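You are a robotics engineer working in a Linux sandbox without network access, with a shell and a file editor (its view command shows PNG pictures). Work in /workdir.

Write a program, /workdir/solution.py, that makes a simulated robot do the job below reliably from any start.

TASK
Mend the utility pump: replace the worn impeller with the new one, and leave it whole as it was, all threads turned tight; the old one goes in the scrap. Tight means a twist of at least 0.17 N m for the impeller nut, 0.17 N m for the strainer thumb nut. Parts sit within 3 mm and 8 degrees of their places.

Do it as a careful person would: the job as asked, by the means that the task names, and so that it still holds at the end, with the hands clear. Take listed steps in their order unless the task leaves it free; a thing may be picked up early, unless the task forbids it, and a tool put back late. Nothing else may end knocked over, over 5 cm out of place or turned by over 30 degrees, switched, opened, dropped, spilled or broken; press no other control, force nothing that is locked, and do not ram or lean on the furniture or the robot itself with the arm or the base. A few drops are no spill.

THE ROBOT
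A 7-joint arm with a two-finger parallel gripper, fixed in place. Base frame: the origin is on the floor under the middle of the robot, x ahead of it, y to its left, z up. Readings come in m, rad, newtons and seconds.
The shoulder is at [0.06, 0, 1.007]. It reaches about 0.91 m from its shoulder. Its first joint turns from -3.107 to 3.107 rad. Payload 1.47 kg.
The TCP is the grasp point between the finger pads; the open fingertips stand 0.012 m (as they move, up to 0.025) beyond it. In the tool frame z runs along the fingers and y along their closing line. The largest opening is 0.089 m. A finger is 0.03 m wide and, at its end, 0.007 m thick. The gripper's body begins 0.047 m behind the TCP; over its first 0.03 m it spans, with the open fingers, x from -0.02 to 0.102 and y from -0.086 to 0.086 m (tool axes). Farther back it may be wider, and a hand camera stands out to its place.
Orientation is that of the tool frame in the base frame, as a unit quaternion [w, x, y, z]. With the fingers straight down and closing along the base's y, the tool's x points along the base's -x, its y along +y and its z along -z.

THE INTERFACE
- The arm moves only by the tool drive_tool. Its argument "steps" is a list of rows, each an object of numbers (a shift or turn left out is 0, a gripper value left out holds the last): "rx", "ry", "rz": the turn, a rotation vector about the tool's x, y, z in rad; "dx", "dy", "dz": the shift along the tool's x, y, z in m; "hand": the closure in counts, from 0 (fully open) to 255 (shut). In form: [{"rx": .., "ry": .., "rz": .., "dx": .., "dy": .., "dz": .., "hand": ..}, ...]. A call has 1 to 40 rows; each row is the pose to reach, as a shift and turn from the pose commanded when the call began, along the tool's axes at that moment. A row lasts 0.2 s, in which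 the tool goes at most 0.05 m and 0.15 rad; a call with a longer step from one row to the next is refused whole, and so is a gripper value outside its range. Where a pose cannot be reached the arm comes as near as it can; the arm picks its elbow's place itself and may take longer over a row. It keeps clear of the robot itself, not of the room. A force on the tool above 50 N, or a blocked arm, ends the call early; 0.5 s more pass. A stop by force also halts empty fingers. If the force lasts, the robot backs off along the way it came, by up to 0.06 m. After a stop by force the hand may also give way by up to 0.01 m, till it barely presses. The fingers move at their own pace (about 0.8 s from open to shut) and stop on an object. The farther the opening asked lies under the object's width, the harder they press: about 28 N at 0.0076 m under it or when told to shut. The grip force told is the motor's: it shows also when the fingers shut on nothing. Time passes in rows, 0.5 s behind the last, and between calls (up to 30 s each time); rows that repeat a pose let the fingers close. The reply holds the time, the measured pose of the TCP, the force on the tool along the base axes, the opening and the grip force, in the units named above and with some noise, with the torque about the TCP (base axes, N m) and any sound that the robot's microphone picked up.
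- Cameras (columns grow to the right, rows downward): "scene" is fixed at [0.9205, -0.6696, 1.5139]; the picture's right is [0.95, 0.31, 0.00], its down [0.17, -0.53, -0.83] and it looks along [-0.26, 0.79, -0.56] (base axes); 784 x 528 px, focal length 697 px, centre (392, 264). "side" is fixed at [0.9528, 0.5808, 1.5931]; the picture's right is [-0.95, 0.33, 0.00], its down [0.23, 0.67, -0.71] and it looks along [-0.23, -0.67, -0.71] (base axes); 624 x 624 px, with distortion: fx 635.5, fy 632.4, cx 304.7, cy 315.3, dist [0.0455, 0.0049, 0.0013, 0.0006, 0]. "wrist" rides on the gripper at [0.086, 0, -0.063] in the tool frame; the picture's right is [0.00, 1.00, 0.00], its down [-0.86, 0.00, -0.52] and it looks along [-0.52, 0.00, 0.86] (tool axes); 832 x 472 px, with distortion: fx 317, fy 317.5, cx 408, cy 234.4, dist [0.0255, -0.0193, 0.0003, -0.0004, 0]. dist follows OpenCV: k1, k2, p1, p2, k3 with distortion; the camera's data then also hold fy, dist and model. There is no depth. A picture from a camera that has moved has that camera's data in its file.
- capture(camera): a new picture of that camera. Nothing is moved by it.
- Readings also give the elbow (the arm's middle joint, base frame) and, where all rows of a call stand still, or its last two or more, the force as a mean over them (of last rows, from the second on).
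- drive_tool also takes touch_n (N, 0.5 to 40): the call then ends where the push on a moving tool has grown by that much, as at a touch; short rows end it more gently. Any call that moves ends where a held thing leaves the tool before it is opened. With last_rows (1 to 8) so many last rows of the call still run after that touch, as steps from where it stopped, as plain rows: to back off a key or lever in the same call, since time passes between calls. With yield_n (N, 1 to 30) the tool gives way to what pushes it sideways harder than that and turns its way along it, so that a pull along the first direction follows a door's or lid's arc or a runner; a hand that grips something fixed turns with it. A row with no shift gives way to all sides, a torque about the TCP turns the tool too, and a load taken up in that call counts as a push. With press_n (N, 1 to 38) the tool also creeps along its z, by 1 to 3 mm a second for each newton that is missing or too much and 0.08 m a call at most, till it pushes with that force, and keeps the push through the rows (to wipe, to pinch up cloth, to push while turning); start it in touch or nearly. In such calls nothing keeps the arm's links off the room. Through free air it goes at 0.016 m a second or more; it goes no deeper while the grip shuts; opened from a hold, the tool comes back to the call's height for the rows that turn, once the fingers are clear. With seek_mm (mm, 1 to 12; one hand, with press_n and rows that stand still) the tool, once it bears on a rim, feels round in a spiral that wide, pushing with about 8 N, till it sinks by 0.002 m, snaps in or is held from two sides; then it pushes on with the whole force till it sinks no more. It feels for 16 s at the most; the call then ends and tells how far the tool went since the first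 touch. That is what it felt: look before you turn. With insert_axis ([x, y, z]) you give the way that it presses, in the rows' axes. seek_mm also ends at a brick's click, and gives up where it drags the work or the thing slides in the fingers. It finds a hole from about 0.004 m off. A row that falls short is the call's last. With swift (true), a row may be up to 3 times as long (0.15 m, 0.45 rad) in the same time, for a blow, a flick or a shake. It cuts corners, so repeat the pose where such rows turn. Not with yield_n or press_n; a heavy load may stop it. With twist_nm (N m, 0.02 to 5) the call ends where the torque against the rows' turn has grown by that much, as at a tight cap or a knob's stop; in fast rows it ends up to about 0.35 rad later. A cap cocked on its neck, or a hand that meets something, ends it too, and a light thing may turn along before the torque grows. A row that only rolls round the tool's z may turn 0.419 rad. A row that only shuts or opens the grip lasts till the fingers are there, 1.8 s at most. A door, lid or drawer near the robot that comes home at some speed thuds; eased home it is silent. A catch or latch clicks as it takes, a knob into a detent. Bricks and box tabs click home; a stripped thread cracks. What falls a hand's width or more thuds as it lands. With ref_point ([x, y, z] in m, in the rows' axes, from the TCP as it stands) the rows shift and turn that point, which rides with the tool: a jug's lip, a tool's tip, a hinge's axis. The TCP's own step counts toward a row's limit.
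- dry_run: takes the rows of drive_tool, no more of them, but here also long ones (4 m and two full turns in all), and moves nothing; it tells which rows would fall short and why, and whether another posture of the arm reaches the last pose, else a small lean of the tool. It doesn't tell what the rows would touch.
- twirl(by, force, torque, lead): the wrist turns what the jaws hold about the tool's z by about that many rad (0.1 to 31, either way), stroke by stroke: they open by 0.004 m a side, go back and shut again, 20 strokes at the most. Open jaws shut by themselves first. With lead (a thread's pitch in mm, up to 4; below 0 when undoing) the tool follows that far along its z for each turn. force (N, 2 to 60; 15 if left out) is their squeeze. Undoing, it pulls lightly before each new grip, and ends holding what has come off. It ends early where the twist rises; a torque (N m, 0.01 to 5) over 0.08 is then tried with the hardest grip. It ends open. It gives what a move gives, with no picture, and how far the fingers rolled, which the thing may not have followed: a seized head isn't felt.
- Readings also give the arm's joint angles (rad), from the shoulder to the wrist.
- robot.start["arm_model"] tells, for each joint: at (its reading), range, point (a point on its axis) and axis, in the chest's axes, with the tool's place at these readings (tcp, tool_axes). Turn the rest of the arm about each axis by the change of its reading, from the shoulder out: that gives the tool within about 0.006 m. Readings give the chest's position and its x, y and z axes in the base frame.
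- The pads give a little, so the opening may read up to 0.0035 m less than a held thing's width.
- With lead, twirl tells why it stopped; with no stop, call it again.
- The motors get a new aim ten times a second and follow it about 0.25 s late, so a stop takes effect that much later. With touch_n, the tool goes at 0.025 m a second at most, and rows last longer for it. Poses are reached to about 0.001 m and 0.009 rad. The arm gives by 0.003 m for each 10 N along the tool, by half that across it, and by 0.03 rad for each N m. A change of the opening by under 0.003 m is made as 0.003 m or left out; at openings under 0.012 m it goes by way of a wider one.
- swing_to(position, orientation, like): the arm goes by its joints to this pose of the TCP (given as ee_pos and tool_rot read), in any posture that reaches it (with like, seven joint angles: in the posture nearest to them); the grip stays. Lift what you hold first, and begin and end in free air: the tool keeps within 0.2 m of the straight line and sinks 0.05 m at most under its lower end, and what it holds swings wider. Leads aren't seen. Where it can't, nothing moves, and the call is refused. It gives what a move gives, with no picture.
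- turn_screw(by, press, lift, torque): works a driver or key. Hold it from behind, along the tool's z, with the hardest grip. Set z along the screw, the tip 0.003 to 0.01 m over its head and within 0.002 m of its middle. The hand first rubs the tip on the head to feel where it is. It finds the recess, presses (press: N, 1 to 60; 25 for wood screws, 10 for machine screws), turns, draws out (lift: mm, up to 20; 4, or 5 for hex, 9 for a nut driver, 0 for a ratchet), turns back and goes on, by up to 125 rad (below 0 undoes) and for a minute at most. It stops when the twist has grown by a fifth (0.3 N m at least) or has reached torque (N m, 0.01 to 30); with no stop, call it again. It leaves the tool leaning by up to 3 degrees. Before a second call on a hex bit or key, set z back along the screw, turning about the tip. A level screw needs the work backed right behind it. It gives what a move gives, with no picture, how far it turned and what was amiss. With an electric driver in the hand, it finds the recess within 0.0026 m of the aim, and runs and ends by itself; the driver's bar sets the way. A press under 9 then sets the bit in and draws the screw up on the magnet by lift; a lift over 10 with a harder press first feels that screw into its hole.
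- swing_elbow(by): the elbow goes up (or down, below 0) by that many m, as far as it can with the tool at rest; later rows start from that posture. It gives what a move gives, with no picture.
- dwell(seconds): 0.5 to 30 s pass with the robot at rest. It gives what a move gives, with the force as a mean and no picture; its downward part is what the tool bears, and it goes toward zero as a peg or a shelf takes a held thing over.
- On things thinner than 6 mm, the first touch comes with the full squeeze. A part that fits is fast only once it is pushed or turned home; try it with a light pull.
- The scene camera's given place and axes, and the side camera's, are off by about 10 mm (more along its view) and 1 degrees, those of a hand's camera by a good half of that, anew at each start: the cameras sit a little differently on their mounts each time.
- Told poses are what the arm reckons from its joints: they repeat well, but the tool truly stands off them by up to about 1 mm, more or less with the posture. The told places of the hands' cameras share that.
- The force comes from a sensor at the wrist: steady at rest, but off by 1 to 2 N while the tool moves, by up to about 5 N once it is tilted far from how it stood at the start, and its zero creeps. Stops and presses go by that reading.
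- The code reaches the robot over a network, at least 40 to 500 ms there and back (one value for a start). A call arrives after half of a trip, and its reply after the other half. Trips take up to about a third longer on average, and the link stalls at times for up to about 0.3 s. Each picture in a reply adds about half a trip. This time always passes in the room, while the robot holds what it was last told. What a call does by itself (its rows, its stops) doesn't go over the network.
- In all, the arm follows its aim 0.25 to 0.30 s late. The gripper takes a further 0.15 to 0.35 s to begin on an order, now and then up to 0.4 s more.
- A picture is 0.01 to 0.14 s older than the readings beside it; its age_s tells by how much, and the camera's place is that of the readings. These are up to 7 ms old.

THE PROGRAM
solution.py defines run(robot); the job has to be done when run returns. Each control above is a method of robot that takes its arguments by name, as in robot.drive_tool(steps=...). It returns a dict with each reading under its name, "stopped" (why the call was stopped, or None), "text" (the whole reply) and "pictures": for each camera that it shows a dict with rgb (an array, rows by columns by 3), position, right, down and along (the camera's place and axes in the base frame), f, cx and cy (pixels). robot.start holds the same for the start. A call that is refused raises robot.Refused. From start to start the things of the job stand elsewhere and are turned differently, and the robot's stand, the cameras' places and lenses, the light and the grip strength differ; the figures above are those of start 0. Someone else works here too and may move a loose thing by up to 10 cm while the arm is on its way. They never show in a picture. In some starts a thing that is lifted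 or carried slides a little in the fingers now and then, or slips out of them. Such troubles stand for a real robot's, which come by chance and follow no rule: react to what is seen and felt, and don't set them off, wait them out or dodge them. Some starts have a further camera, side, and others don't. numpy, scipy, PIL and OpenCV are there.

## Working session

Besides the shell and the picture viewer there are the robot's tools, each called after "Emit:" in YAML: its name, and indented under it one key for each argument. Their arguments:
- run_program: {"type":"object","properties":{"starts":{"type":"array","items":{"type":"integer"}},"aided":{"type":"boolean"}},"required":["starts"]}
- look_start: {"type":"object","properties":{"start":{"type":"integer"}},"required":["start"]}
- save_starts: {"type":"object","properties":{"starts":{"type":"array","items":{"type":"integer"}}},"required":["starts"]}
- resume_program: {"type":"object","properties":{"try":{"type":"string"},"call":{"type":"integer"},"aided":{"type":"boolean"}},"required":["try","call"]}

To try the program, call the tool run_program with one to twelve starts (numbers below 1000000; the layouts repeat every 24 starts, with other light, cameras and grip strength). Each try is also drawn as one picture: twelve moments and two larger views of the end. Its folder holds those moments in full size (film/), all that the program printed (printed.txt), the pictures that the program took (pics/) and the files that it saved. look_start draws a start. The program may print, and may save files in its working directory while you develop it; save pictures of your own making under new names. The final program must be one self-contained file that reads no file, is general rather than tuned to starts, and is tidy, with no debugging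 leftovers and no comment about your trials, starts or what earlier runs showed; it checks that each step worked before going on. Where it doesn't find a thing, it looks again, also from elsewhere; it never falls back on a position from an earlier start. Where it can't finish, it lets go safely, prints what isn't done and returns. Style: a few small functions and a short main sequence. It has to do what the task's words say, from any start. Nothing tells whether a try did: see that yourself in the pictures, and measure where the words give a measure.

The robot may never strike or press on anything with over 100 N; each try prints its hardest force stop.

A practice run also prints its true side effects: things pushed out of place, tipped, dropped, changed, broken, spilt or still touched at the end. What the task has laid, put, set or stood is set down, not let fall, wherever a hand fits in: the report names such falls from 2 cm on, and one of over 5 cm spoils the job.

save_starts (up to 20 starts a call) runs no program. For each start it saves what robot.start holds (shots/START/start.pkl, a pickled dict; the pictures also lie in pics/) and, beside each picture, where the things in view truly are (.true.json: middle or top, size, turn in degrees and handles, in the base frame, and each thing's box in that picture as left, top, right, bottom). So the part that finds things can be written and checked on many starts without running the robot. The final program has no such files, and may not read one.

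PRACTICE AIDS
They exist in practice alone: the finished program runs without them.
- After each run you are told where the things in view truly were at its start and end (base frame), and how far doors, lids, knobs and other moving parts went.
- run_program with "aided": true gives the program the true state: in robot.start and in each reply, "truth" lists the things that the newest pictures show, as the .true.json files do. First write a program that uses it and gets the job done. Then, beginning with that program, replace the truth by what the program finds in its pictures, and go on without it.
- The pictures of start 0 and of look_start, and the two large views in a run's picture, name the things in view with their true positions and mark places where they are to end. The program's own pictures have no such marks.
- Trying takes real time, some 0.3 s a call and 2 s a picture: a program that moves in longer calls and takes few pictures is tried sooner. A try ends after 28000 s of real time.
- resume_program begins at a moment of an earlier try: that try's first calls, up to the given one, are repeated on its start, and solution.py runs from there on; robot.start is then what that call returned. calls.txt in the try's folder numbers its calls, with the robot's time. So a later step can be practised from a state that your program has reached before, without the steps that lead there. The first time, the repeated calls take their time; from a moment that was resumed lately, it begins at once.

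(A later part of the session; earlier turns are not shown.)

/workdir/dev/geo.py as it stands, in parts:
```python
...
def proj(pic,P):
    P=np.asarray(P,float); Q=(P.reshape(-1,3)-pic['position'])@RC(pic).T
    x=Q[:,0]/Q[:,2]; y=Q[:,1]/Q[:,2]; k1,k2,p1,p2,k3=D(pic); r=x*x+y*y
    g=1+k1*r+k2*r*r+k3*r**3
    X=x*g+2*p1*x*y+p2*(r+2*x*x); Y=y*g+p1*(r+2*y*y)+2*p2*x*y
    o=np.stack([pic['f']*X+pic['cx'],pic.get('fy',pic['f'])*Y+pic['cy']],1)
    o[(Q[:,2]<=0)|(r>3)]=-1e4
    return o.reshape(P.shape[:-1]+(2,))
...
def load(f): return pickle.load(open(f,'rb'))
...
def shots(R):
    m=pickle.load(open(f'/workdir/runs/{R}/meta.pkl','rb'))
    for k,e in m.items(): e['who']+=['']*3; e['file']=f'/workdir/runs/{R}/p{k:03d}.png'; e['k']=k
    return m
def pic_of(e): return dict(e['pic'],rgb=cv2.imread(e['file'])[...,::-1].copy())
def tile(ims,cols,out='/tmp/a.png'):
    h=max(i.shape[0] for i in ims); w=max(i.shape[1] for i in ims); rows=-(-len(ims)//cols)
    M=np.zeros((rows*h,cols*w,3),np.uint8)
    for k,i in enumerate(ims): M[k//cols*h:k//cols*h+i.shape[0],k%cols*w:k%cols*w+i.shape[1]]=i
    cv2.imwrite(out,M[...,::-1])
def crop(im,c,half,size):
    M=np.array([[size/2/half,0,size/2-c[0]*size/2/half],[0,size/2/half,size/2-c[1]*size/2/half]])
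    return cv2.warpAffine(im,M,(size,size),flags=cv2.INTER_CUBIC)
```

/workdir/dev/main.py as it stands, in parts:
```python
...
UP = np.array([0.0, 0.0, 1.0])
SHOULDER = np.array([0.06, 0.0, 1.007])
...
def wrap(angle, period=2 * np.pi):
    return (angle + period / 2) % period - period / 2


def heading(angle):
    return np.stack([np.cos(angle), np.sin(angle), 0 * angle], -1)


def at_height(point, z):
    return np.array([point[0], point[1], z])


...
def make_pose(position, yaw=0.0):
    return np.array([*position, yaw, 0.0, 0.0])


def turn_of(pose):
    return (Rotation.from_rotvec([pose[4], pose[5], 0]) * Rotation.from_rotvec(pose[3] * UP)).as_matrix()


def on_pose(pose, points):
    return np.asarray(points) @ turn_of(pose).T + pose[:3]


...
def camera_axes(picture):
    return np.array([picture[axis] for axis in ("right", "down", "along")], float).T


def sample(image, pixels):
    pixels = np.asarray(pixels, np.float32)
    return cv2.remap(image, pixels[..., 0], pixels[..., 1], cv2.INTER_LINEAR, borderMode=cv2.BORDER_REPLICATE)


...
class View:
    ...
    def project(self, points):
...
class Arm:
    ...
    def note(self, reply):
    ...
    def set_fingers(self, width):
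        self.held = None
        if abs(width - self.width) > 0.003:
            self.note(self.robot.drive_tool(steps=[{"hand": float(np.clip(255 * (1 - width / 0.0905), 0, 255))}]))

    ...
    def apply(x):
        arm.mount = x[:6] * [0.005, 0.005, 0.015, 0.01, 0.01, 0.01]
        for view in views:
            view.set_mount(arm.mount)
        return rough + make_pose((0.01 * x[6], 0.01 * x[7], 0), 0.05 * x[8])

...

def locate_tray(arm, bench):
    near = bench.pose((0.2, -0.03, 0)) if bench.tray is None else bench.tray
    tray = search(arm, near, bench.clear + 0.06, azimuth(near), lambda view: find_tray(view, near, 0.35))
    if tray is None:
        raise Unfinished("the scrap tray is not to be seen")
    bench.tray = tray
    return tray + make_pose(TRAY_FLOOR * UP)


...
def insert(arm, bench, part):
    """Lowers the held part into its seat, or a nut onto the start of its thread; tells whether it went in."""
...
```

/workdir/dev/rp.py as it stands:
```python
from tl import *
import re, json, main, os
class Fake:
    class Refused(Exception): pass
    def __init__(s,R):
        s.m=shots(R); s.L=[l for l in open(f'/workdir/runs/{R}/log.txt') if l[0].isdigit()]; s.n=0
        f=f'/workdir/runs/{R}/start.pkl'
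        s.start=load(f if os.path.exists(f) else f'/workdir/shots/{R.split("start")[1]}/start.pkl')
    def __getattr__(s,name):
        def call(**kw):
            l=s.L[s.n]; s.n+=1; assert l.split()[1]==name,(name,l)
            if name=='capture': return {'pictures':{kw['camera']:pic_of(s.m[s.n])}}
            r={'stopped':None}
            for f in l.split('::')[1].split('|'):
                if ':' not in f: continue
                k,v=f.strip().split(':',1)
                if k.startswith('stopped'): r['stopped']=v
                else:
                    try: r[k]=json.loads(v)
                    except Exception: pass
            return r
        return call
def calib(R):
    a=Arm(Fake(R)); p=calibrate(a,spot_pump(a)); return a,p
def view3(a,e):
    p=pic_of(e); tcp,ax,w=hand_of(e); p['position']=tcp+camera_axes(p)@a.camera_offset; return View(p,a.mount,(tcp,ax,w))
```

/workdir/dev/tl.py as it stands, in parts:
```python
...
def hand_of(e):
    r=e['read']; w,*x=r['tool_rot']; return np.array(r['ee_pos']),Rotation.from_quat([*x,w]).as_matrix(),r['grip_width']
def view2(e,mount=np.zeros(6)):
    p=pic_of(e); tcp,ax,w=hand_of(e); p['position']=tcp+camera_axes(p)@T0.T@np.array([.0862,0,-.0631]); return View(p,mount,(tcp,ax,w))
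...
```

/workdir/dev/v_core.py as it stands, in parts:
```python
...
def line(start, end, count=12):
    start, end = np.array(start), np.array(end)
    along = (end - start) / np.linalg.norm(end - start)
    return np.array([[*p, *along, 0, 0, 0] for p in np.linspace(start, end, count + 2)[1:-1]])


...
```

View /tmp/a.png

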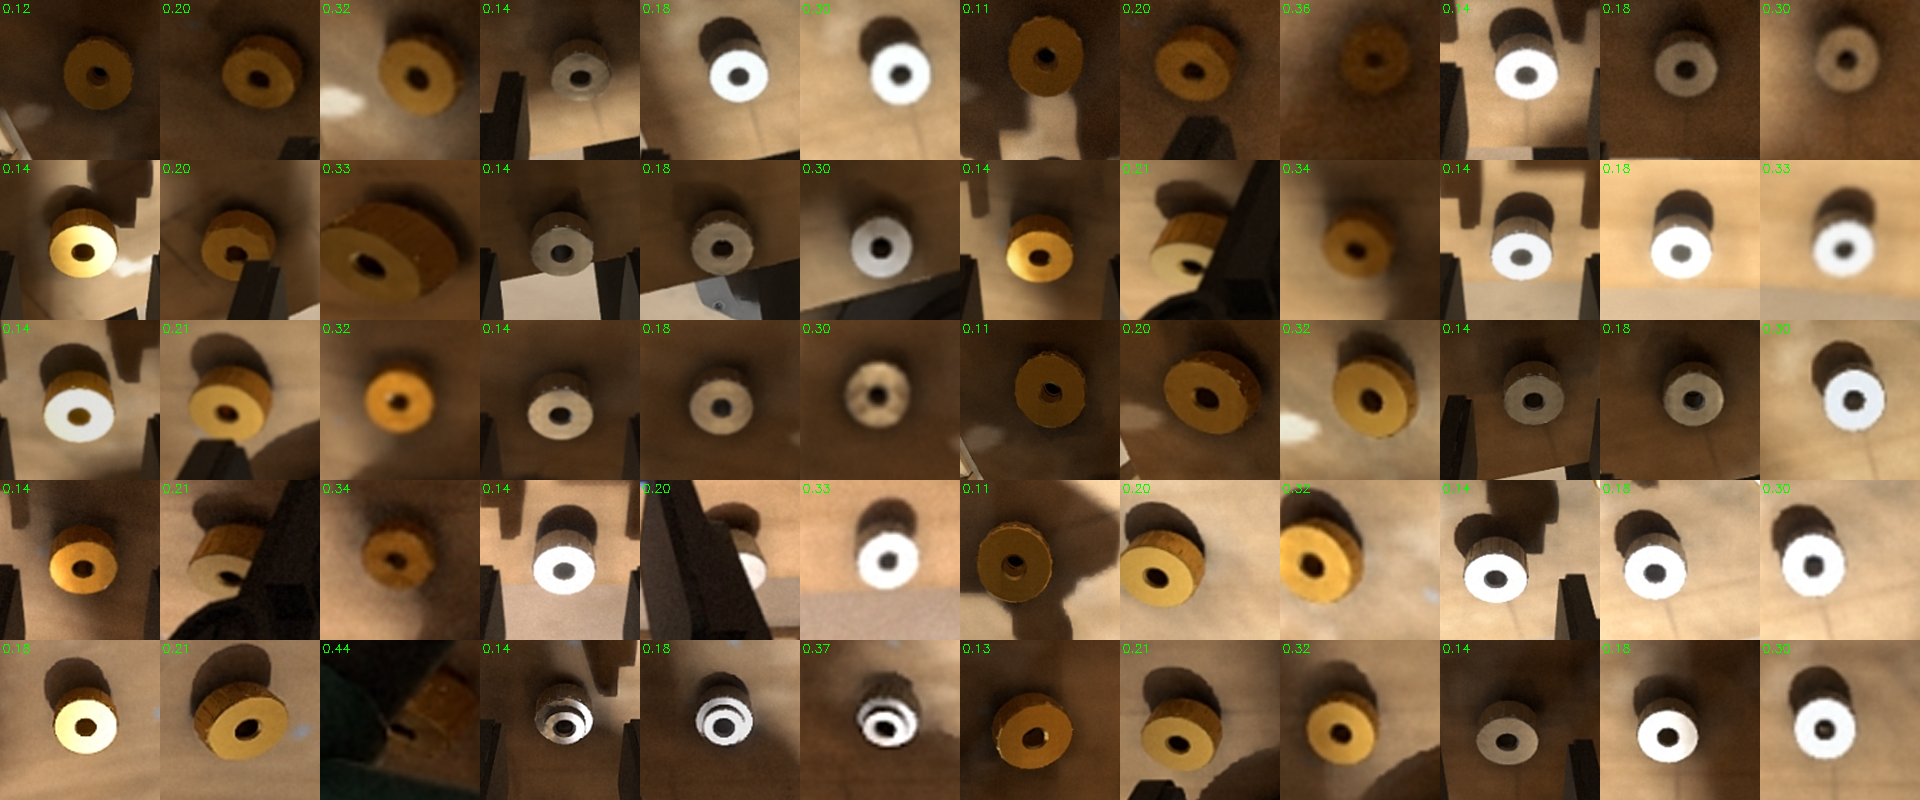

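```bash
cd /workdir; cp dev/main.py dev/main_v1.py; cat runs/013_start27/printed.txt | cut -c1-600; tail -12 runs/013_start27/log.txt | cut -c1-620; tail -5 runs/013_start27/calls.txt | cut -c1-400
```

```text
Stopped, because row 1 steps farther than a row can; nothing moved. Not done: _g the impeller nut, _g the worn impeller, fit the new impeller, fit the impeller nut, fit the suction plate, fit the filter sleeve, fit the strainer foot, fit the right thumb nut, fit the left thumb nut.
31 find reach 0.015 none; 31 find reach 0.3; 111 left the tool: impeller nut ['set_down', 'park']; 115 find reach 0.015 none; 115 find reach 0.001 none; 118 find reach 0.015 none; 118 find reach 0.001 none; 121 find reach 0.015 none; 121 find reach 0.3; 125 find reach 0.015 none; 125 reach_for FALSE impeller nut; 129 find reach 0.015 none; 129 find reach 0.001 none; 132 find reach 0.015 none; 132 find reach 0.001 none; 135 find reach 0.015 none; 135 find reach 0.001 none; 137 find reach 0.015 none; 137 find reach 0.001 none; 139 find reach 0.015 none; 139 find reach 0.3; 140 short: impeller nu
real 1265 s, cpu 16 s
# 158 find reach 0.3 none
# 158 find reach 0.001 none
# 158 find reach 0.065 none
159 drive_tool [impeller nut] drive<move<search<locate<handle  :: t: 811.0 | ee_pos: [0.7716, 0.3266, 0.9789] | tool_rot: [0.09, 0.602, 0.778, 0.156] | force: [0.6, -0.3, -0.4] | torque: [0.03, 0.07, 0.05] | grip_width: 0.0876 | grip_force: 0.0 | joint angles: [0.419, 1.134, 0.082, 0.372, -0.096, 1.274, -1.374] | out of reach, approached as far as the arm can: row 1 (row 1: the arm is stretched; short by 0.03 m and 0.087 rad)
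160 drive_tool [impeller nut] drive<move<search<locate<handle  :: t: 811.9 | ee_pos: [0.7719, 0.3278, 0.9799] | tool_rot: [0.09, 0.604, 0.776, 0.159] | force: [0.2, -0.5, -0.5] | torque: [0.07, 0.01, 0.06] | grip_width: 0.0876 | grip_force: 0.0 | joint angles: [0.419, 1.129, 0.082, 0.38, -0.096, 1.267, -1.365] | out of reach, approached as far as the arm can: row 1 (row 1: the arm is stretched; short by 0.029 m and 0.087 rad)
161 capture [impeller nut] look<search<locate<handle {'camera': 'wrist'} :: 
# 161 find reach 0.015 none
# 161 find reach 0.3 none
# 161 find reach 0.001 none
# 161 find reach 0.065 none
162 drive_tool [impeller nut] drive<move<search<locate<handle  :: t: 813.5 | ee_pos: [0.7743, 0.3273, 0.98] | tool_rot: [0.081, 0.65, 0.737, 0.167] | force: [0.6, -0.1, -0.5] | torque: [0.0, 0.06, 0.04] | grip_width: 0.0876 | grip_force: 0.1 | joint angles: [0.424, 1.11, 0.045, 0.421, -0.058, 1.239, -1.251] | out of reach, approached as far as the arm can: row 2 (row 2: the arm is stretched; short by 0.007 m and 0.122 rad)
163 drive_tool [] drive<move<rise<withdraw  :: t: 815.6 | ee_pos: [0.7736, 0.3273, 1.0899] | tool_rot: [0.118, 0.628, 0.724, 0.261] | force: [0.6, 0.1, -0.4] | torque: [-0.01, 0.04, 0.03] | grip_width: 0.0876 | grip_force: 0.0 | joint angles: [0.445, 0.778, -0.033, 0.798, 0.03, 0.983, -1.293]
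159 811.0 s drive_tool
160 811.9 s drive_tool
161 812.0 s capture
162 813.5 s drive_tool
163 815.6 s drive_tool
```

```bash
cd /workdir; grep -n ' pump ' runs/013_start24/log.txt runs/013_start30/log.txt runs/013_start45/log.txt; for r in 24 30 45 37 39; do python3 -c "
import pickle;s=pickle.load(open('runs/013_start$r/start.pkl','rb'));print($r,list(s['pictures']),[ (k,[round(float(x),2) for x in p['position']]) for k,p in s['pictures'].items()])"; done; sed -n 44,52p runs/013_start24/calls.txt | cut -c1-150; tail -4 runs/013_start29/log.txt | cut -c1-420
```

```text
runs/013_start24/log.txt:25:# 24 pump [629.3, 246.6, 740.1, -786.8, 0.0, 0.0] mount [-8.5, 3.0, -4.6, -3.1, -3.1, 10.1]
runs/013_start30/log.txt:25:# 24 pump [470.2, -120.1, 740.3, -1574.2, 0.0, 0.0] mount [0.4, 0.2, 2.0, -7.6, -2.1, -2.1]
runs/013_start45/log.txt:25:# 24 pump [558.7, 248.0, 740.8, -780.8, 0.0, 0.0] mount [6.7, -3.0, 1.1, -5.9, 0.4, 4.3]
24 ['scene', 'wrist', 'side'] [('scene', [0.89, -0.57, 1.61]), ('wrist', [0.37, 0.08, 1.19]), ('side', [-0.38, 0.07, 1.58])]
30 ['scene', 'wrist', 'side'] [('scene', [-0.07, 0.38, 1.55]), ('wrist', [0.29, 0.11, 1.2]), ('side', [-0.03, -0.8, 1.65])]
45 ['scene', 'wrist', 'side'] [('scene', [0.81, -0.46, 1.58]), ('wrist', [0.3, 0.02, 1.2]), ('side', [-0.23, 0.1, 1.83])]
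37 ['scene', 'wrist', 'side'] [('scene', [0.32, 0.38, 1.5]), ('wrist', [0.3, -0.25, 1.16]), ('side', [-0.07, -0.71, 1.5])]
39 ['scene', 'wrist', 'side'] [('scene', [0.77, -0.41, 1.41]), ('wrist', [0.29, 0.14, 1.2]), ('side', [0.02, 0.52, 1.57])]
44 259.5 s drive_tool
45 262.7 s drive_tool
46 263.9 s drive_tool
47 265.3 s drive_tool
48 265.3 s capture
49 267.4 s drive_tool
50 270.1 s drive_tool
51 270.9 s drive_tool
52 272.5 s drive_tool
289 drive_tool [right thumb nut] drive<move<reach_for<handle  :: t: 1209.5 | ee_pos: [0.5676, 0.2399, 0.8193] | tool_rot: [-0.047, 0.751, -0.658, 0.002] | force: [-8.4, -1.6, 35.1] | torque: [1.94, -0.8, 0.3] | grip_width: 0.0389 | grip_force: 0.0 | joint angles: [0.483, 0.438, -0.056, 1.936, 0.093, 0.686, 1.805]
290 drive_tool [right thumb nut] drive<move<reach_for<handle  :: t: 1210.6 | ee_pos: [0.5672, 0.242, 0.8207] | tool_rot: [-0.055, 0.753, -0.656, -0.006] | force: [-2.0, 0.1, 1.2] | torque: [-0.05, -0.19, -0.05] | grip_width: 0.0389 | grip_force: 0.0 | joint angles: [0.471, 0.429, -0.045, 1.944, 0.119, 0.675, 1.777] | stops so far: 1, the hardest at 70 N | stopped in row 1: the force on the tool passed its limit at 70
291 drive_tool [] drive<move<rise<withdraw  :: t: 1214.3 | ee_pos: [0.5714, 0.2481, 1.0874] | tool_rot: [0.014, 0.752, -0.659, 0.003] | force: [-0.8, 0.0, 0.0] | torque: [0.0, -0.1, -0.02] | grip_width: 0.0389 | grip_force: 0.1 | joint angles: [0.515, 0.372, -0.079, 1.208, 0.012, 1.587, 1.881] | stops so far: 1, the hardest at 70 N
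292 drive_tool [] drive<move<rise<withdraw  :: t: 1215.5 | ee_pos: [0.5669, 0.2411, 1.09] | tool_rot: [0.001, 0.752, -0.659, 0.002] | force: [-0.8, 0.2, -0.2] | torque: [-0.02, -0.1, -0.02] | grip_width: 0.0389 | grip_force: 0.1 | joint angles: [0.508, 0.314, -0.08, 1.286, 0.021, 1.541, 1.869] | stops so far: 1, the hardest at 70 N
```

```bash
cd /workdir; cat > dev/exp_base.py <<'E'

# ---------------------------------------------------------------- experiment helpers
import pickle
def pose_of(position, turn):
    x, y, z = turn[:, 2]
    lean = np.arctan2(np.hypot(x, y), z) * heading(np.arctan2(y, x) + np.pi / 2)
    level = Rotation.from_rotvec(-lean).as_matrix() @ turn
    return np.array([*position, np.arctan2(level[1, 0], level[0, 0]), *lean[:2]])
def tilted(point, yaw, tilt): return np.array([*point[:3], yaw, *(tilt * heading(yaw - np.pi / 2))[:2]])
FLIP = np.diag([1., -1, -1])
class XArm(Arm):
    def __init__(s, robot, run, mount):
        st = pickle.load(open(f'/workdir/runs/{run}/start.pkl', 'rb')); s.robot, s.mount, s.held = robot, np.array(mount) / 1000, None
        s.note(st); c = st['pictures']['wrist']; s.camera_offset = (c['position'] - s.position) @ camera_axes(c)
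        s.note(robot.drive_tool(steps=[{}]))
    @property
    def pose(s):
        p = pose_of(s.position, s.turn.as_matrix() @ FLIP); p[3] = s.yaw + wrap(p[3] - s.yaw); return p
    def rows(s, poses):
        out = []
        for p in poses:
            shift = s.turn.inv().apply(p[:3] - s.position); turn = (s.turn.inv() * Rotation.from_matrix(turn_of(p) @ FLIP)).as_rotvec()
            out.append(dict(zip(("dx", "dy", "dz", "rx", "ry", "rz"), map(float, (*shift, *turn)))))
        return out
    def go(s, goal, step=0.04, **o):
        start = s.pose; way = goal - start
        n = int(max(np.linalg.norm(way[:3]) / step, (abs(way[3]) + np.linalg.norm(way[4:])) / 0.13)) + 1
        poses = [start + way * k / n for k in range(n + 1)]
        for f in range(0, n, 20):
            r = s.note(s.robot.drive_tool(steps=s.rows(poses[f:f + 21]), **o))
            if r['stopped']: return r['stopped']
    def truth(s, name, near):
        T = s.robot.capture(camera='wrist')['truth'] + s.robot.capture(camera='scene')['truth']
        T = [t for t in T if t['name'] == name]
        return min(T, key=lambda t: np.linalg.norm(np.array(t['centre']) - near[:3])) if T else None
E
cat > dev/exp1.py <<'E'
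def run(robot):
    arm = XArm(robot, '013_start24', [-8.5, 3.0, -4.6, -3.1, -3.1, 10.1])
    pump = make_pose((.6293, .2466, .7401), -.7868)
    r = robot.drive_tool(steps=[{}]); print({k: v for k, v in r.items() if k not in ('truth', 'text', 'pictures')})
    r = robot._r.dry_run(steps=arm.rows([tilted(np.array([1.1, 0.3, 0.9]), 0, 0), tilted(np.array([.5, 0.3, 0.9]), 0, 0)])); print({k: v for k, v in r.items() if k not in ('truth', 'pictures')})
    r = robot._r.dry_run(steps=arm.rows([tilted(np.array([.5, 0.3, 0.9]), 0, 0)])); print({k: v for k, v in r.items() if k not in ('truth', 'pictures')})
    out = []
    for rad in (.3, .4, .5, .6, .7, .78):
        p = at_height(SHOULDER + rad * heading(.8), .765)
        for dy in (0, .8, 1.57, 2.4, 2.9):
            ok = ''
            for t in np.radians([-40, -30, -20, 0, 20, 40, 50, 60, 70]):
                r = robot._r.dry_run(steps=arm.rows([tilted(p + .1 * UP, .8 + dy / 2, t / 2), tilted(p + .1 * UP, .8 + dy, t), tilted(p, .8 + dy, t)]))
                out.append((rad, dy, t, r['text'])); ok += '.' if 'short' in r['text'] else 'o'
            print(rad, dy, ok)
    pickle.dump(out, open('dry.pkl', 'wb'))
    p = np.array([.55, -.1, 1.15]); arm.go(tilted(p, arm.yaw, 0))
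    for w in (0.089, 0.04):
        arm.set_fingers(w)
        for yaw in (-.95, .62, 2.19):
            arm.go(tilted(p, yaw, 0)); robot.capture(camera='scene'); robot.capture(camera='side')
    p = np.array([.72, -.25, 1.2])
    for yaw in (.5, -1.07, -2.6):
        arm.go(tilted(p, yaw, 0)); robot.capture(camera='scene')
    arm.set_fingers(0.022); robot.capture(camera='wrist'); arm.set_fingers(0.089); robot.capture(camera='wrist')
E
cat dev/main.py dev/exp_base.py dev/exp1.py dev/hook.py > solution.py; ls runs/013_start24 | grep -v png; python3 -c "
import pickle;s=pickle.load(open('runs/013_start24/start.pkl','rb'));p=s['pictures']['scene'];print({k:v for k,v in p.items() if k!='rgb'})"
```

```text
calls.txt
film
log.txt
meta.pkl
pics
printed.txt
solution.py
start.pkl
{'position': array([ 0.889 , -0.5692,  1.6122]), 'right': array([0.9664, 0.2572, 0.    ]), 'down': array([ 0.1713, -0.6435, -0.7461]), 'along': array([-0.1919,  0.721 , -0.6659]), 'f': 705.7, 'cx': 392.0, 'cy': 264.0, 'age_s': 0.13}
```

Emit:
resume_program:
  try: "013_start24"
  call: 49
  aided: true

```text
start 24: the program crashed; ended at 319 s after 302 calls; force stops 0; side effects: none; picture: runs/014_start24/film.png
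truly, at the start (base frame, m): new impeller middle [0.567, 0.088, 0.753], turned 137.0 degrees; suction plate middle [0.629, 0.247, 0.881], turned -45.0 degrees; strainer foot middle [0.629, 0.247, 0.897], turned -45.0 degrees; strainer thumb nut middle [0.59, 0.287, 0.912], turned -45.0 degrees; strainer thumb nut middle [0.669, 0.208, 0.912], turned -45.0 degrees; scrap top [0.759, 0.129, 0.744], turned 149.0 degrees
truly, at the end (base frame, m): new impeller middle [0.567, 0.088, 0.753], turned 137.0 degrees; suction plate middle [0.629, 0.247, 0.881], turned -45.0 degrees; strainer foot middle [0.629, 0.247, 0.897], turned -45.0 degrees; strainer thumb nut middle [0.669, 0.208, 0.912], turned -45.0 degrees; scrap top [0.759, 0.129, 0.744], turned 149.0 degrees
{'stopped': None, 't': 269.0, 'ee_pos': [0.3294, 0.3359, 0.9697], 'tool_rot': [0.002, 0.966, 0.257, -0.002], 'wrist_force': [0.1, -0.1, -0.5], 'mean force': [0.07, -0.12, -0.43], 'wrist_torque': [0.01, 0.03, 0.0], 'grip_width': 0.0392, 'grip_force': 0.2, 'joint angles': [0.229, -0.155, 0.635, 2.168, 0.103, 1.107, 0.29], 'elbow': [0.049, 0.0289, 1.303], "joints allow a turn about the tool's z of": [2.967, -3.316], 'chest position': [0.0001, 0.0, 1.007], 'chest axes': [[1.0, 0.0, 0.0], [0.0, 1.0, 0.0], [0.0, 0.0, 1.0]]}
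{'stopped': None, 'text': 'would fall short: row 1, 2 (row 1: the arm is stretched; short by 0.42 m and 0.279 rad; another posture of the arm reaches the last pose)', 'would fall short': 'row 1, 2 (row 1: the arm is stretched; short by 0.42 m and 0.279 rad; another posture of the arm reaches the last pose)'}
{'stopped': None, 'text': 'every row is in reach', 'every row is in reach': ''}
0.3 0 oooooo...
0.3 0.8 ooooooooo
0.3 1.57 ooooooooo
0.3 2.4 ooooooooo
0.3 2.9 ...oooooo
0.4 0 ooooooooo
0.4 0.8 ooooooooo
0.4 1.57 ooooooooo
0.4 2.4 ooooooooo
0.4 2.9 o.ooooooo
0.5 0 ooooooooo
0.5 0.8 ooooooooo
0.5 1.57 ooooooooo
0.5 2.4 oooooooo.
0.5 2.9 ooooooo..
0.6 0 ..ooooooo
0.6 0.8 .oooooooo
0.6 1.57 ooooooooo
0.6 2.4 ooooo....
0.6 2.9 ooooo....
0.7 0 ...oooooo
0.7 0.8 ...oooooo
0.7 1.57 ...ooo...
0.7 2.4 ..oo.....
0.7 2.9 ...o.....
0.78 0 .....oooo
0.78 0.8 .....oooo
0.78 1.57 .........
0.78 2.4 .........
0.78 2.9 .........
25 short:  []; 27 short:  []; 29 short:  []
real 82 s, cpu 1 s
Traceback (most recent call last):
  File "solution.py", line 977, in run
    try: _run(SPY)
         ~~~~^^^^^
  File "solution.py", line 917, in run
    arm.go(tilted(p, yaw, 0)); robot.capture(camera='scene')
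    ~~~~~~^^^^^^^^^^^^^^^^^^^
  File "solution.py", line 888, in go
    r = s.note(s.robot.drive_tool(steps=s.rows(poses[f:f + 21]), **o))
               ~~~~~~~~~~~~~~~~~~^^^^^^^^^^^^^^^^^^^^^^^^^^^^^^^^^^^^
  File "solution.py", line 942, in call
    r = f(**kw); s.n += 1
Refused: row 1 steps farther than a row can; nothing moved
```

```bash
cd /workdir; tail -14 runs/014_start24/log.txt | sed 's/force: \[[^]]*\]//; s/torque: \[[^]]*\] |//' | cut -c1-420; python3 - <<'E'
import pickle,collections
for rad,dy,t,txt in pickle.load(open('/workdir/runs/014_start24/dry.pkl','rb')):
    if 'short' in txt and rad<.55: print(rad,dy,round(t,2),txt[:200])
E
cat > /tmp/v.py <<'E'
import sys; sys.path.insert(0,'/workdir/dev')
from tl import *
m=shots('014_start24'); ims=[]
for k,e in m.items():
    tcp,ax,w=hand_of(e); c=tcp-0.1*ax[:,2]; px=proj(e['pic'],c); d=np.linalg.norm(e['pic']['position']-c)
    print(k,e['cam'],px,d)
    im=crop(pic_of(e)['rgb'],px,e['pic']['f']*.19/d,380); ims.append(im)
tile(ims,5)
E
python3 /tmp/v.py
```

```text
16 drive_tool [] go  :: t: 307.0 | ee_pos: [0.5499, -0.0994, 1.1497] | tool_rot: [0.0, 0.888, -0.459, 0.001] |  |  grip_width: 0.0388 | grip_force: 0.1 | joint angles: [-0.093, 0.126, -0.12, 1.365, 0.014, 1.651, 0.744]
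17 capture []  {'camera': 'scene'} :: 
18 capture []  {'camera': 'side'} :: 
19 drive_tool [] go  :: t: 310.6 | ee_pos: [0.5496, -0.1006, 1.1501] | tool_rot: [-0.001, 0.952, 0.307, 0.0] |  |  grip_width: 0.0388 | grip_force: 0.1 | joint angles: [-0.166, 0.127, -0.044, 1.36, 0.007, 1.656, -0.831]
20 capture []  {'camera': 'scene'} :: 
21 capture []  {'camera': 'side'} :: 
22 drive_tool [] go  :: t: 314.1 | ee_pos: [0.5499, -0.0997, 1.15] | tool_rot: [-0.001, 0.458, 0.889, 0.0] |  |  grip_width: 0.0388 | grip_force: 0.1 | joint angles: [-0.234, 0.131, 0.037, 1.354, -0.005, 1.66, -2.388]
23 capture []  {'camera': 'scene'} :: 
24 capture []  {'camera': 'side'} :: 
25 drive_tool [] go  :: t: 316.3 | ee_pos: [0.6168, -0.1597, 1.1699] | tool_rot: [0.0, 0.726, 0.688, 0.001] |  |  grip_width: 0.0392 | grip_force: 0.0 | joint angles: [-0.267, 0.696, -0.049, 0.424, 0.037, 2.019, -1.806] | out of reach, approached as far as the arm can: row 7 (row 7: the arm is stretched; short by 0.008 m and 0.052 rad)
26 capture []  {'camera': 'scene'} :: 
27 drive_tool [] go  :: t: 317.4 | ee_pos: [0.6175, -0.1608, 1.1694] | tool_rot: [0.001, 0.737, 0.676, 0.002] |  |  grip_width: 0.0388 | grip_force: 0.1 | joint angles: [-0.267, 0.695, -0.051, 0.431, 0.038, 2.014, -1.775] | out of reach, approached as far as the arm can: row 2 (row 2: the arm is stretched; short by 0.006 m and 0.105 rad)
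28 capture []  {'camera': 'scene'} :: 
29 drive_tool [] go  :: t: 318.5 | ee_pos: [0.618, -0.1612, 1.1691] | tool_rot: [0.001, 0.759, 0.651, 0.002] |  |  grip_width: 0.0388 | grip_force: 0.1 | joint angles: [-0.269, 0.721, -0.061, 0.386, 0.047, 2.032, -1.71] | out of reach, approached as far as the arm can: row 2 (row 2: the arm is stretched; short by 0.003 m and 0.07 rad)
0.3 0 0.87 would fall short: row 2, 3 (row 2: the arm would meet the robot's body; short by 0.0 m and 0.07 rad; no clear posture reaches the last pose from here; it does with the tool turned by [0.122, 0.122, 0.
0.3 0 1.05 would fall short: row 2, 3 (row 2: the arm would meet the robot's body; short by 0.0 m and 0.244 rad; no clear posture reaches the last pose from here; it does with the tool turned by [-0.07, 0.192, 0
0.3 0 1.22 would fall short: row 2, 3 (row 2: the arm would meet the robot's body; short by 0.0 m and 0.401 rad; no clear posture reaches the last pose from here; it does with the tool turned by [0.122, 0.122, 0
0.3 2.9 -0.7 would fall short: row 2, 3 (row 2: joint 4, 7 at its end (1 is at the shoulder); short by 0.001 m and 0.873 rad; another posture of the arm reaches the last pose)
0.3 2.9 -0.52 would fall short: row 2, 3 (row 2: joint 4, 7 at its end (1 is at the shoulder); short by 0.001 m and 0.681 rad; another posture of the arm reaches the last pose)
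0.3 2.9 -0.35 would fall short: row 3 (row 3: the arm would meet the robot's body; short by 0.065 m and 0.0 rad; another posture of the arm reaches the last pose)
0.4 2.9 -0.52 would fall short: row 3 (row 3: joint 3, 7 at its end (1 is at the shoulder); short by 0.008 m and 0.0 rad; another posture of the arm reaches the last pose)
0.5 2.4 1.22 would fall short: row 3 (row 3: the arm is stretched; short by 0.044 m and 0.0 rad; no clear posture reaches the last pose from here; it does with the tool turned by [0.07, -0.175, -0.175] rad about t
0.5 2.9 1.05 would fall short: row 2, 3 (row 2: the arm is stretched; short by 0.001 m and 0.995 rad; no clear posture reaches the last pose from here; it does with the tool turned by [0.349, -0.209, -0.314] rad a
0.5 2.9 1.22 would fall short: row 2, 3 (row 2: the arm is stretched; short by 0.001 m and 1.239 rad; no clear posture reaches the last pose from here; it does with the tool turned by [0.279, -0.436, 0.0] rad abou
6 scene [165.67 165.23] 0.68307991640464
7 side [454.87 149.94] 1.0045138883863358
9 scene [165.79 165.88] 0.6826897618587182
10 side [455.28 150.09] 1.0050262601403406
12 scene [165.13 165.72] 0.6832898329501638
13 side [455.19 150.41] 1.0042718831907238
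17 scene [165.6  165.54] 0.6836037952321611
18 side [454.71 150.44] 1.0043812282244755
20 scene [164.65 166.04] 0.6824037774054881
21 side [456.05 150.12] 1.0044523492055804
23 scene [165.62 165.61] 0.6829359459494432
24 side [455.11 150.09] 1.00469782327212
26 scene [198.32 196.92] 0.5990984255405725
28 scene [198.29 198.26] 0.5984551270702194
```

View /tmp/a.png

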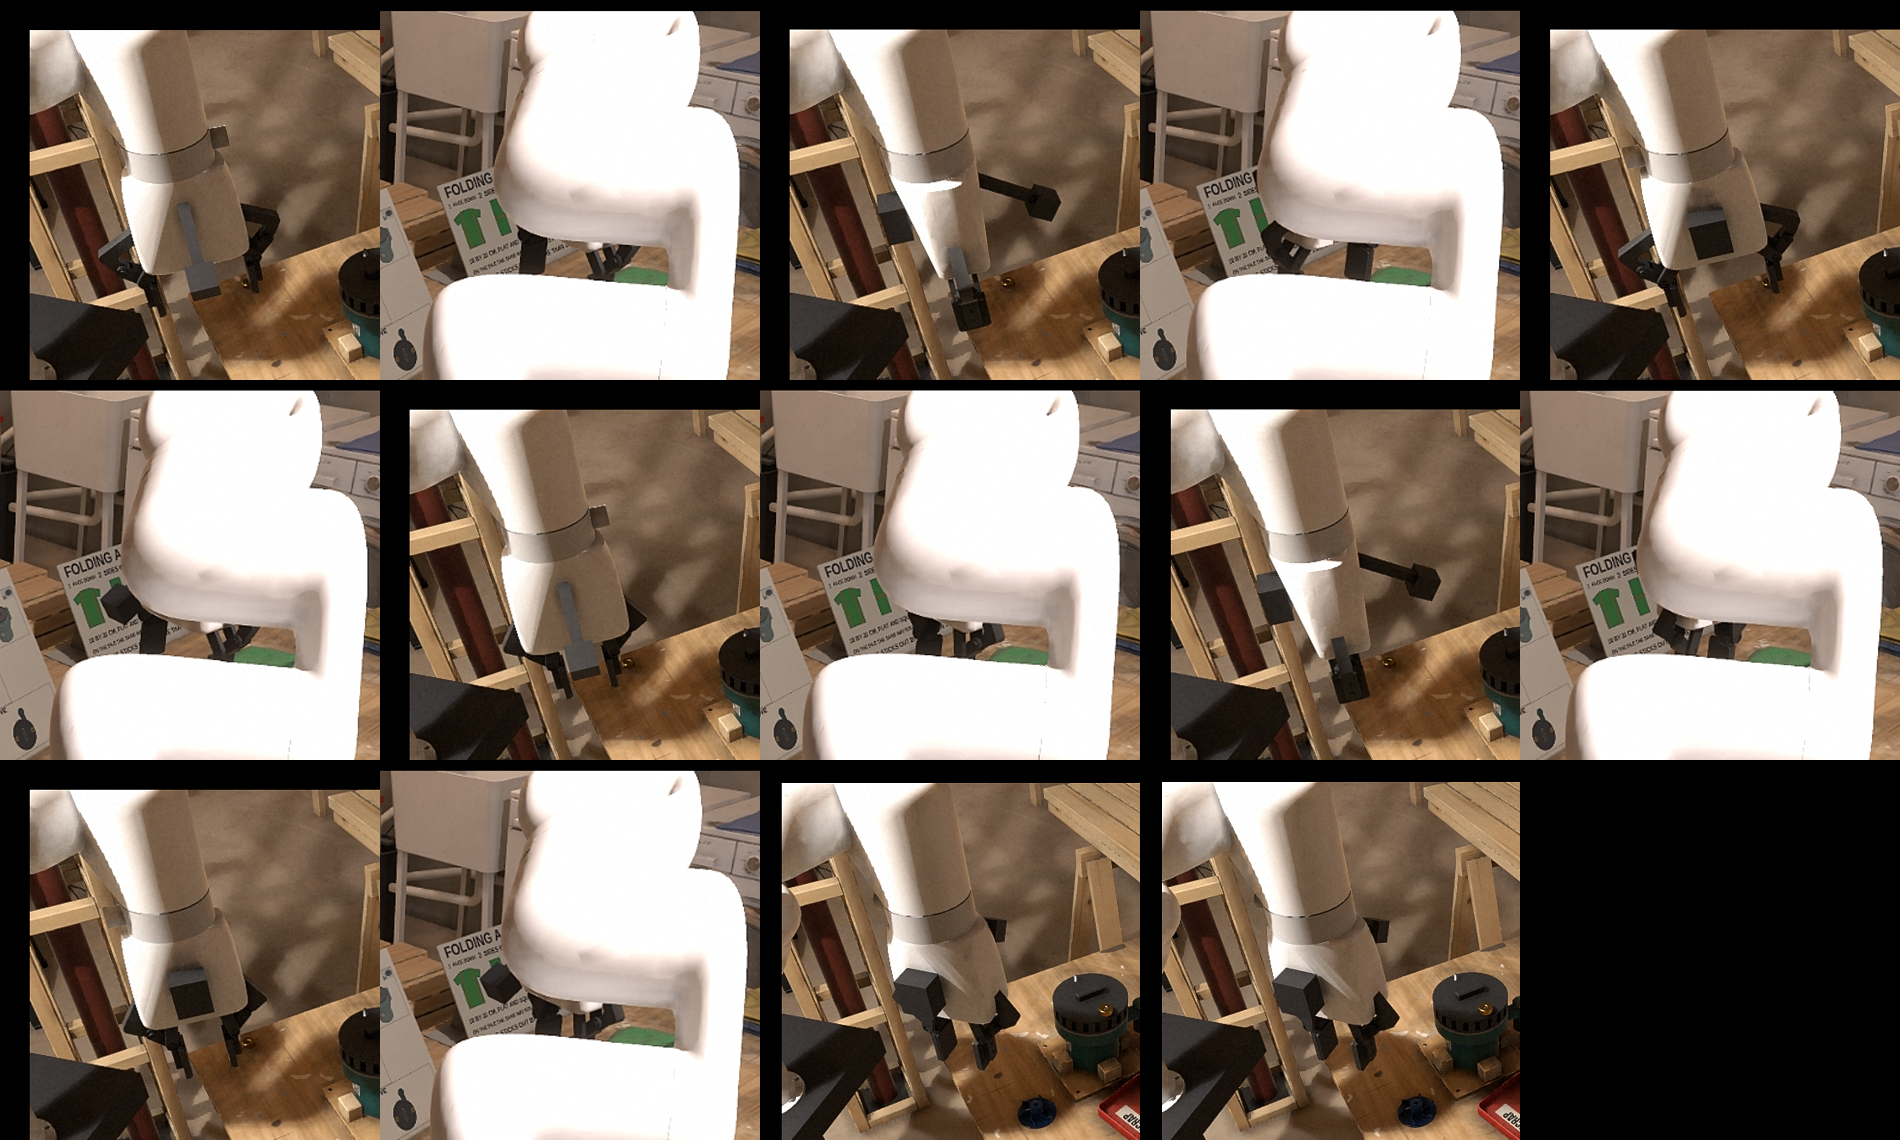

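```bash
cd /workdir; cat > /tmp/v.py <<'E'
import sys; sys.path.insert(0,'/workdir/dev')
from tl import *
m=shots('014_start24'); ims=[]
for k,axis in ((20,0),(9,0),(17,1),(12,1)):
    e=m[k]; tcp,ax,w=hand_of(e); pic=pic_of(e)
    a=np.arange(-.11,.13,.0005); z=np.arange(-.28,.06,.0005); A,Z=np.meshgrid(a,z)
    P=tcp+A[...,None]*ax[:,axis]+Z[...,None]*ax[:,2]
    print(k,(pic['position']-tcp)@ax)
    mm=proj(pic,P).astype(np.float32); im=cv2.remap(pic['rgb'],mm[...,0],mm[...,1],cv2.INTER_CUBIC); im=(255*(im/255)**.6).astype(np.uint8)
    for v in np.arange(-.1,.13,.02): x=int((v+.11)/.0005); cv2.line(im,(x,0),(x,700),(0,200,0) if abs(v)>1e-3 else (255,0,0)); cv2.putText(im,'%d'%round(v*100),(x+1,12),0,.4,(0,0,255))
    for v in np.arange(-.28,.06,.02): y=int((v+.28)/.0005); cv2.line(im,(0,y),(700,y),(0,200,0) if abs(v)>1e-3 else (255,0,0)); cv2.putText(im,'%d'%round(v*100),(0,y-2),0,.4,(0,0,255))
    ims.append(im)
tile(ims,4)
E
python3 /tmp/v.py
```

```text
20 [ 0.    0.58 -0.46]
9 [ 0.    0.58 -0.46]
17 [ 0.58 -0.01 -0.46]
12 [-0.58  0.   -0.46]
```

View /tmp/a.png

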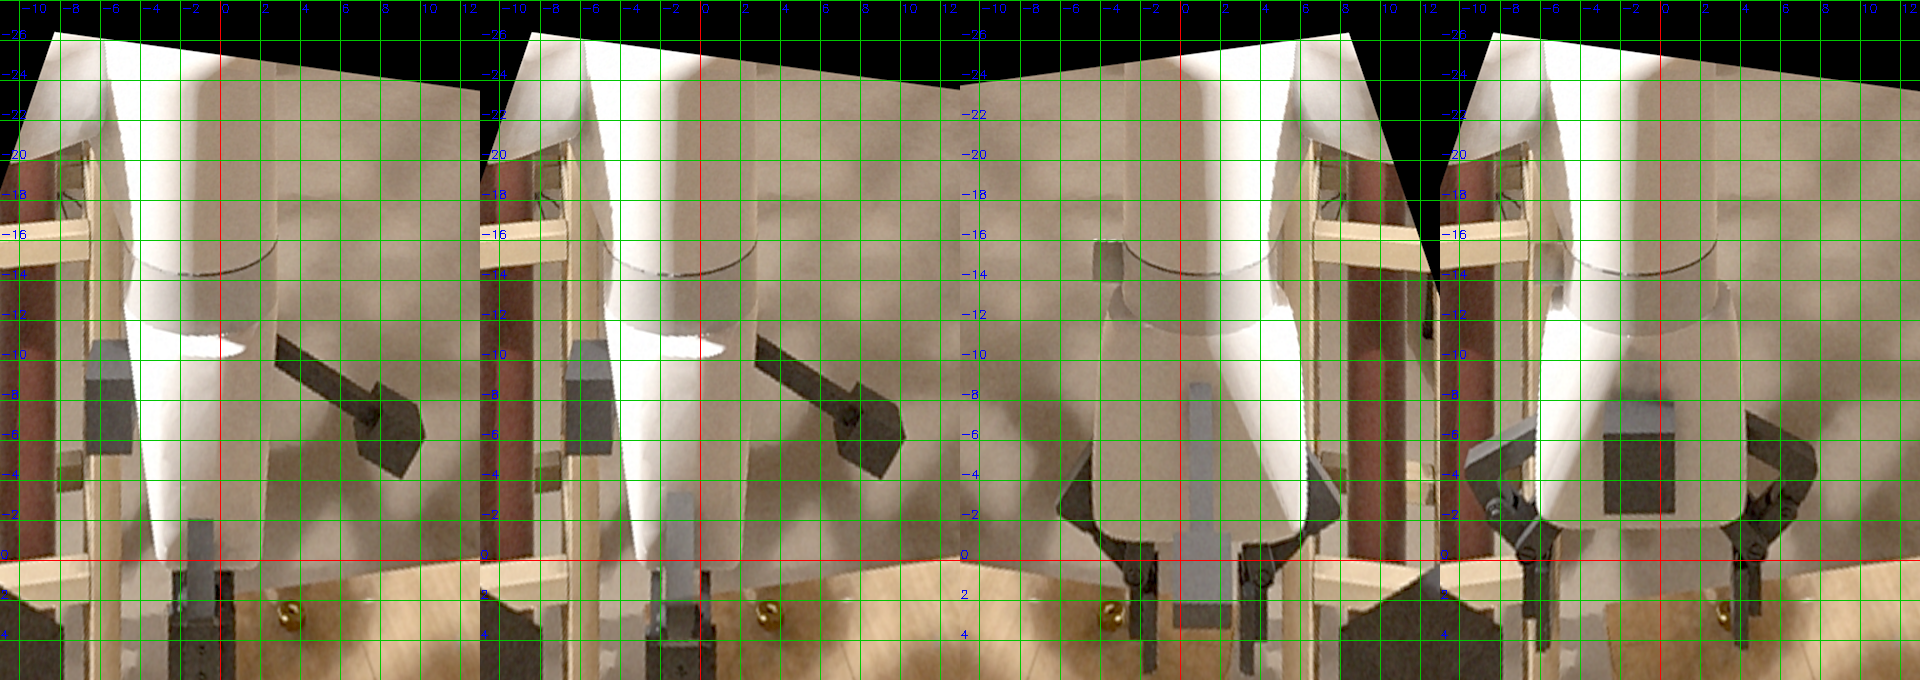

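```bash
cd /workdir; cat > /tmp/v.py <<'E'
import sys; sys.path.insert(0,'/workdir/dev')
from rp import *
ims=[]
def grid(im,half,res):
    im=(255*(im/max(np.percentile(im,99),40)).clip(0,1)**.6).astype(np.uint8); n=im.shape[0]
    for v in np.arange(-.16,.17,.02):
        x=int(n/2+v/res); cv2.line(im,(x,0),(x,n),(0,160,0) if abs(v)>1e-3 else (255,0,0)); cv2.line(im,(0,x),(n,x),(0,160,0) if abs(v)>1e-3 else (255,0,0)); cv2.putText(im,'%d'%round(v*100),(x+1,12),0,.35,(0,0,255))
    return im
for R in ('013_start24','013_start45'):
    m=shots(R); L=[l for l in open(f'/workdir/runs/{R}/log.txt') if l.startswith('#') and ' pump ' in l][0]
    pump=np.array(eval(L.split('pump ')[1].split(' mount')[0]))/1000; mount=np.array(eval(L.split('mount ')[1]))/1000
    ks=[k for k,e in m.items() if 'survey' in e['who'][:2]]+[k for k,e in m.items() if 'locate_tray' in e['who']][:1]+[k for k,e in m.items() if 'is_seen' in e['who']][:1]
    for k,z in zip(ks,(.01,.01,.01,.13)):
        v=view2(m[k],mount); a=np.arange(-.14,.14,.0006); U,V=np.meshgrid(a,-a); P=on_pose(pump,np.stack([U,V,0*U+z],-1))
        print(R,k,((v.eye-pump[:3])@turn_of(pump)).round(3)*100)
        ims.append(grid(sample(v.picture['rgb'],v.project(P)),.14,.0006))
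tile(ims,4)
E
python3 /tmp/v.py
```

```text
013_start24 27 [-19.8  13.5  39.9]
013_start24 29 [ 7.2 -4.3 39.9]
013_start24 33 [24.2  3.8 33.6]
013_start24 154 [-0.8  8.5 31.3]
013_start45 27 [-18.3  13.7  39.1]
013_start45 29 [ 8.6 -4.1 39.2]
013_start45 33 [25.9  3.5 32.1]
013_start45 154 [ 0.6  8.9 30.6]
```

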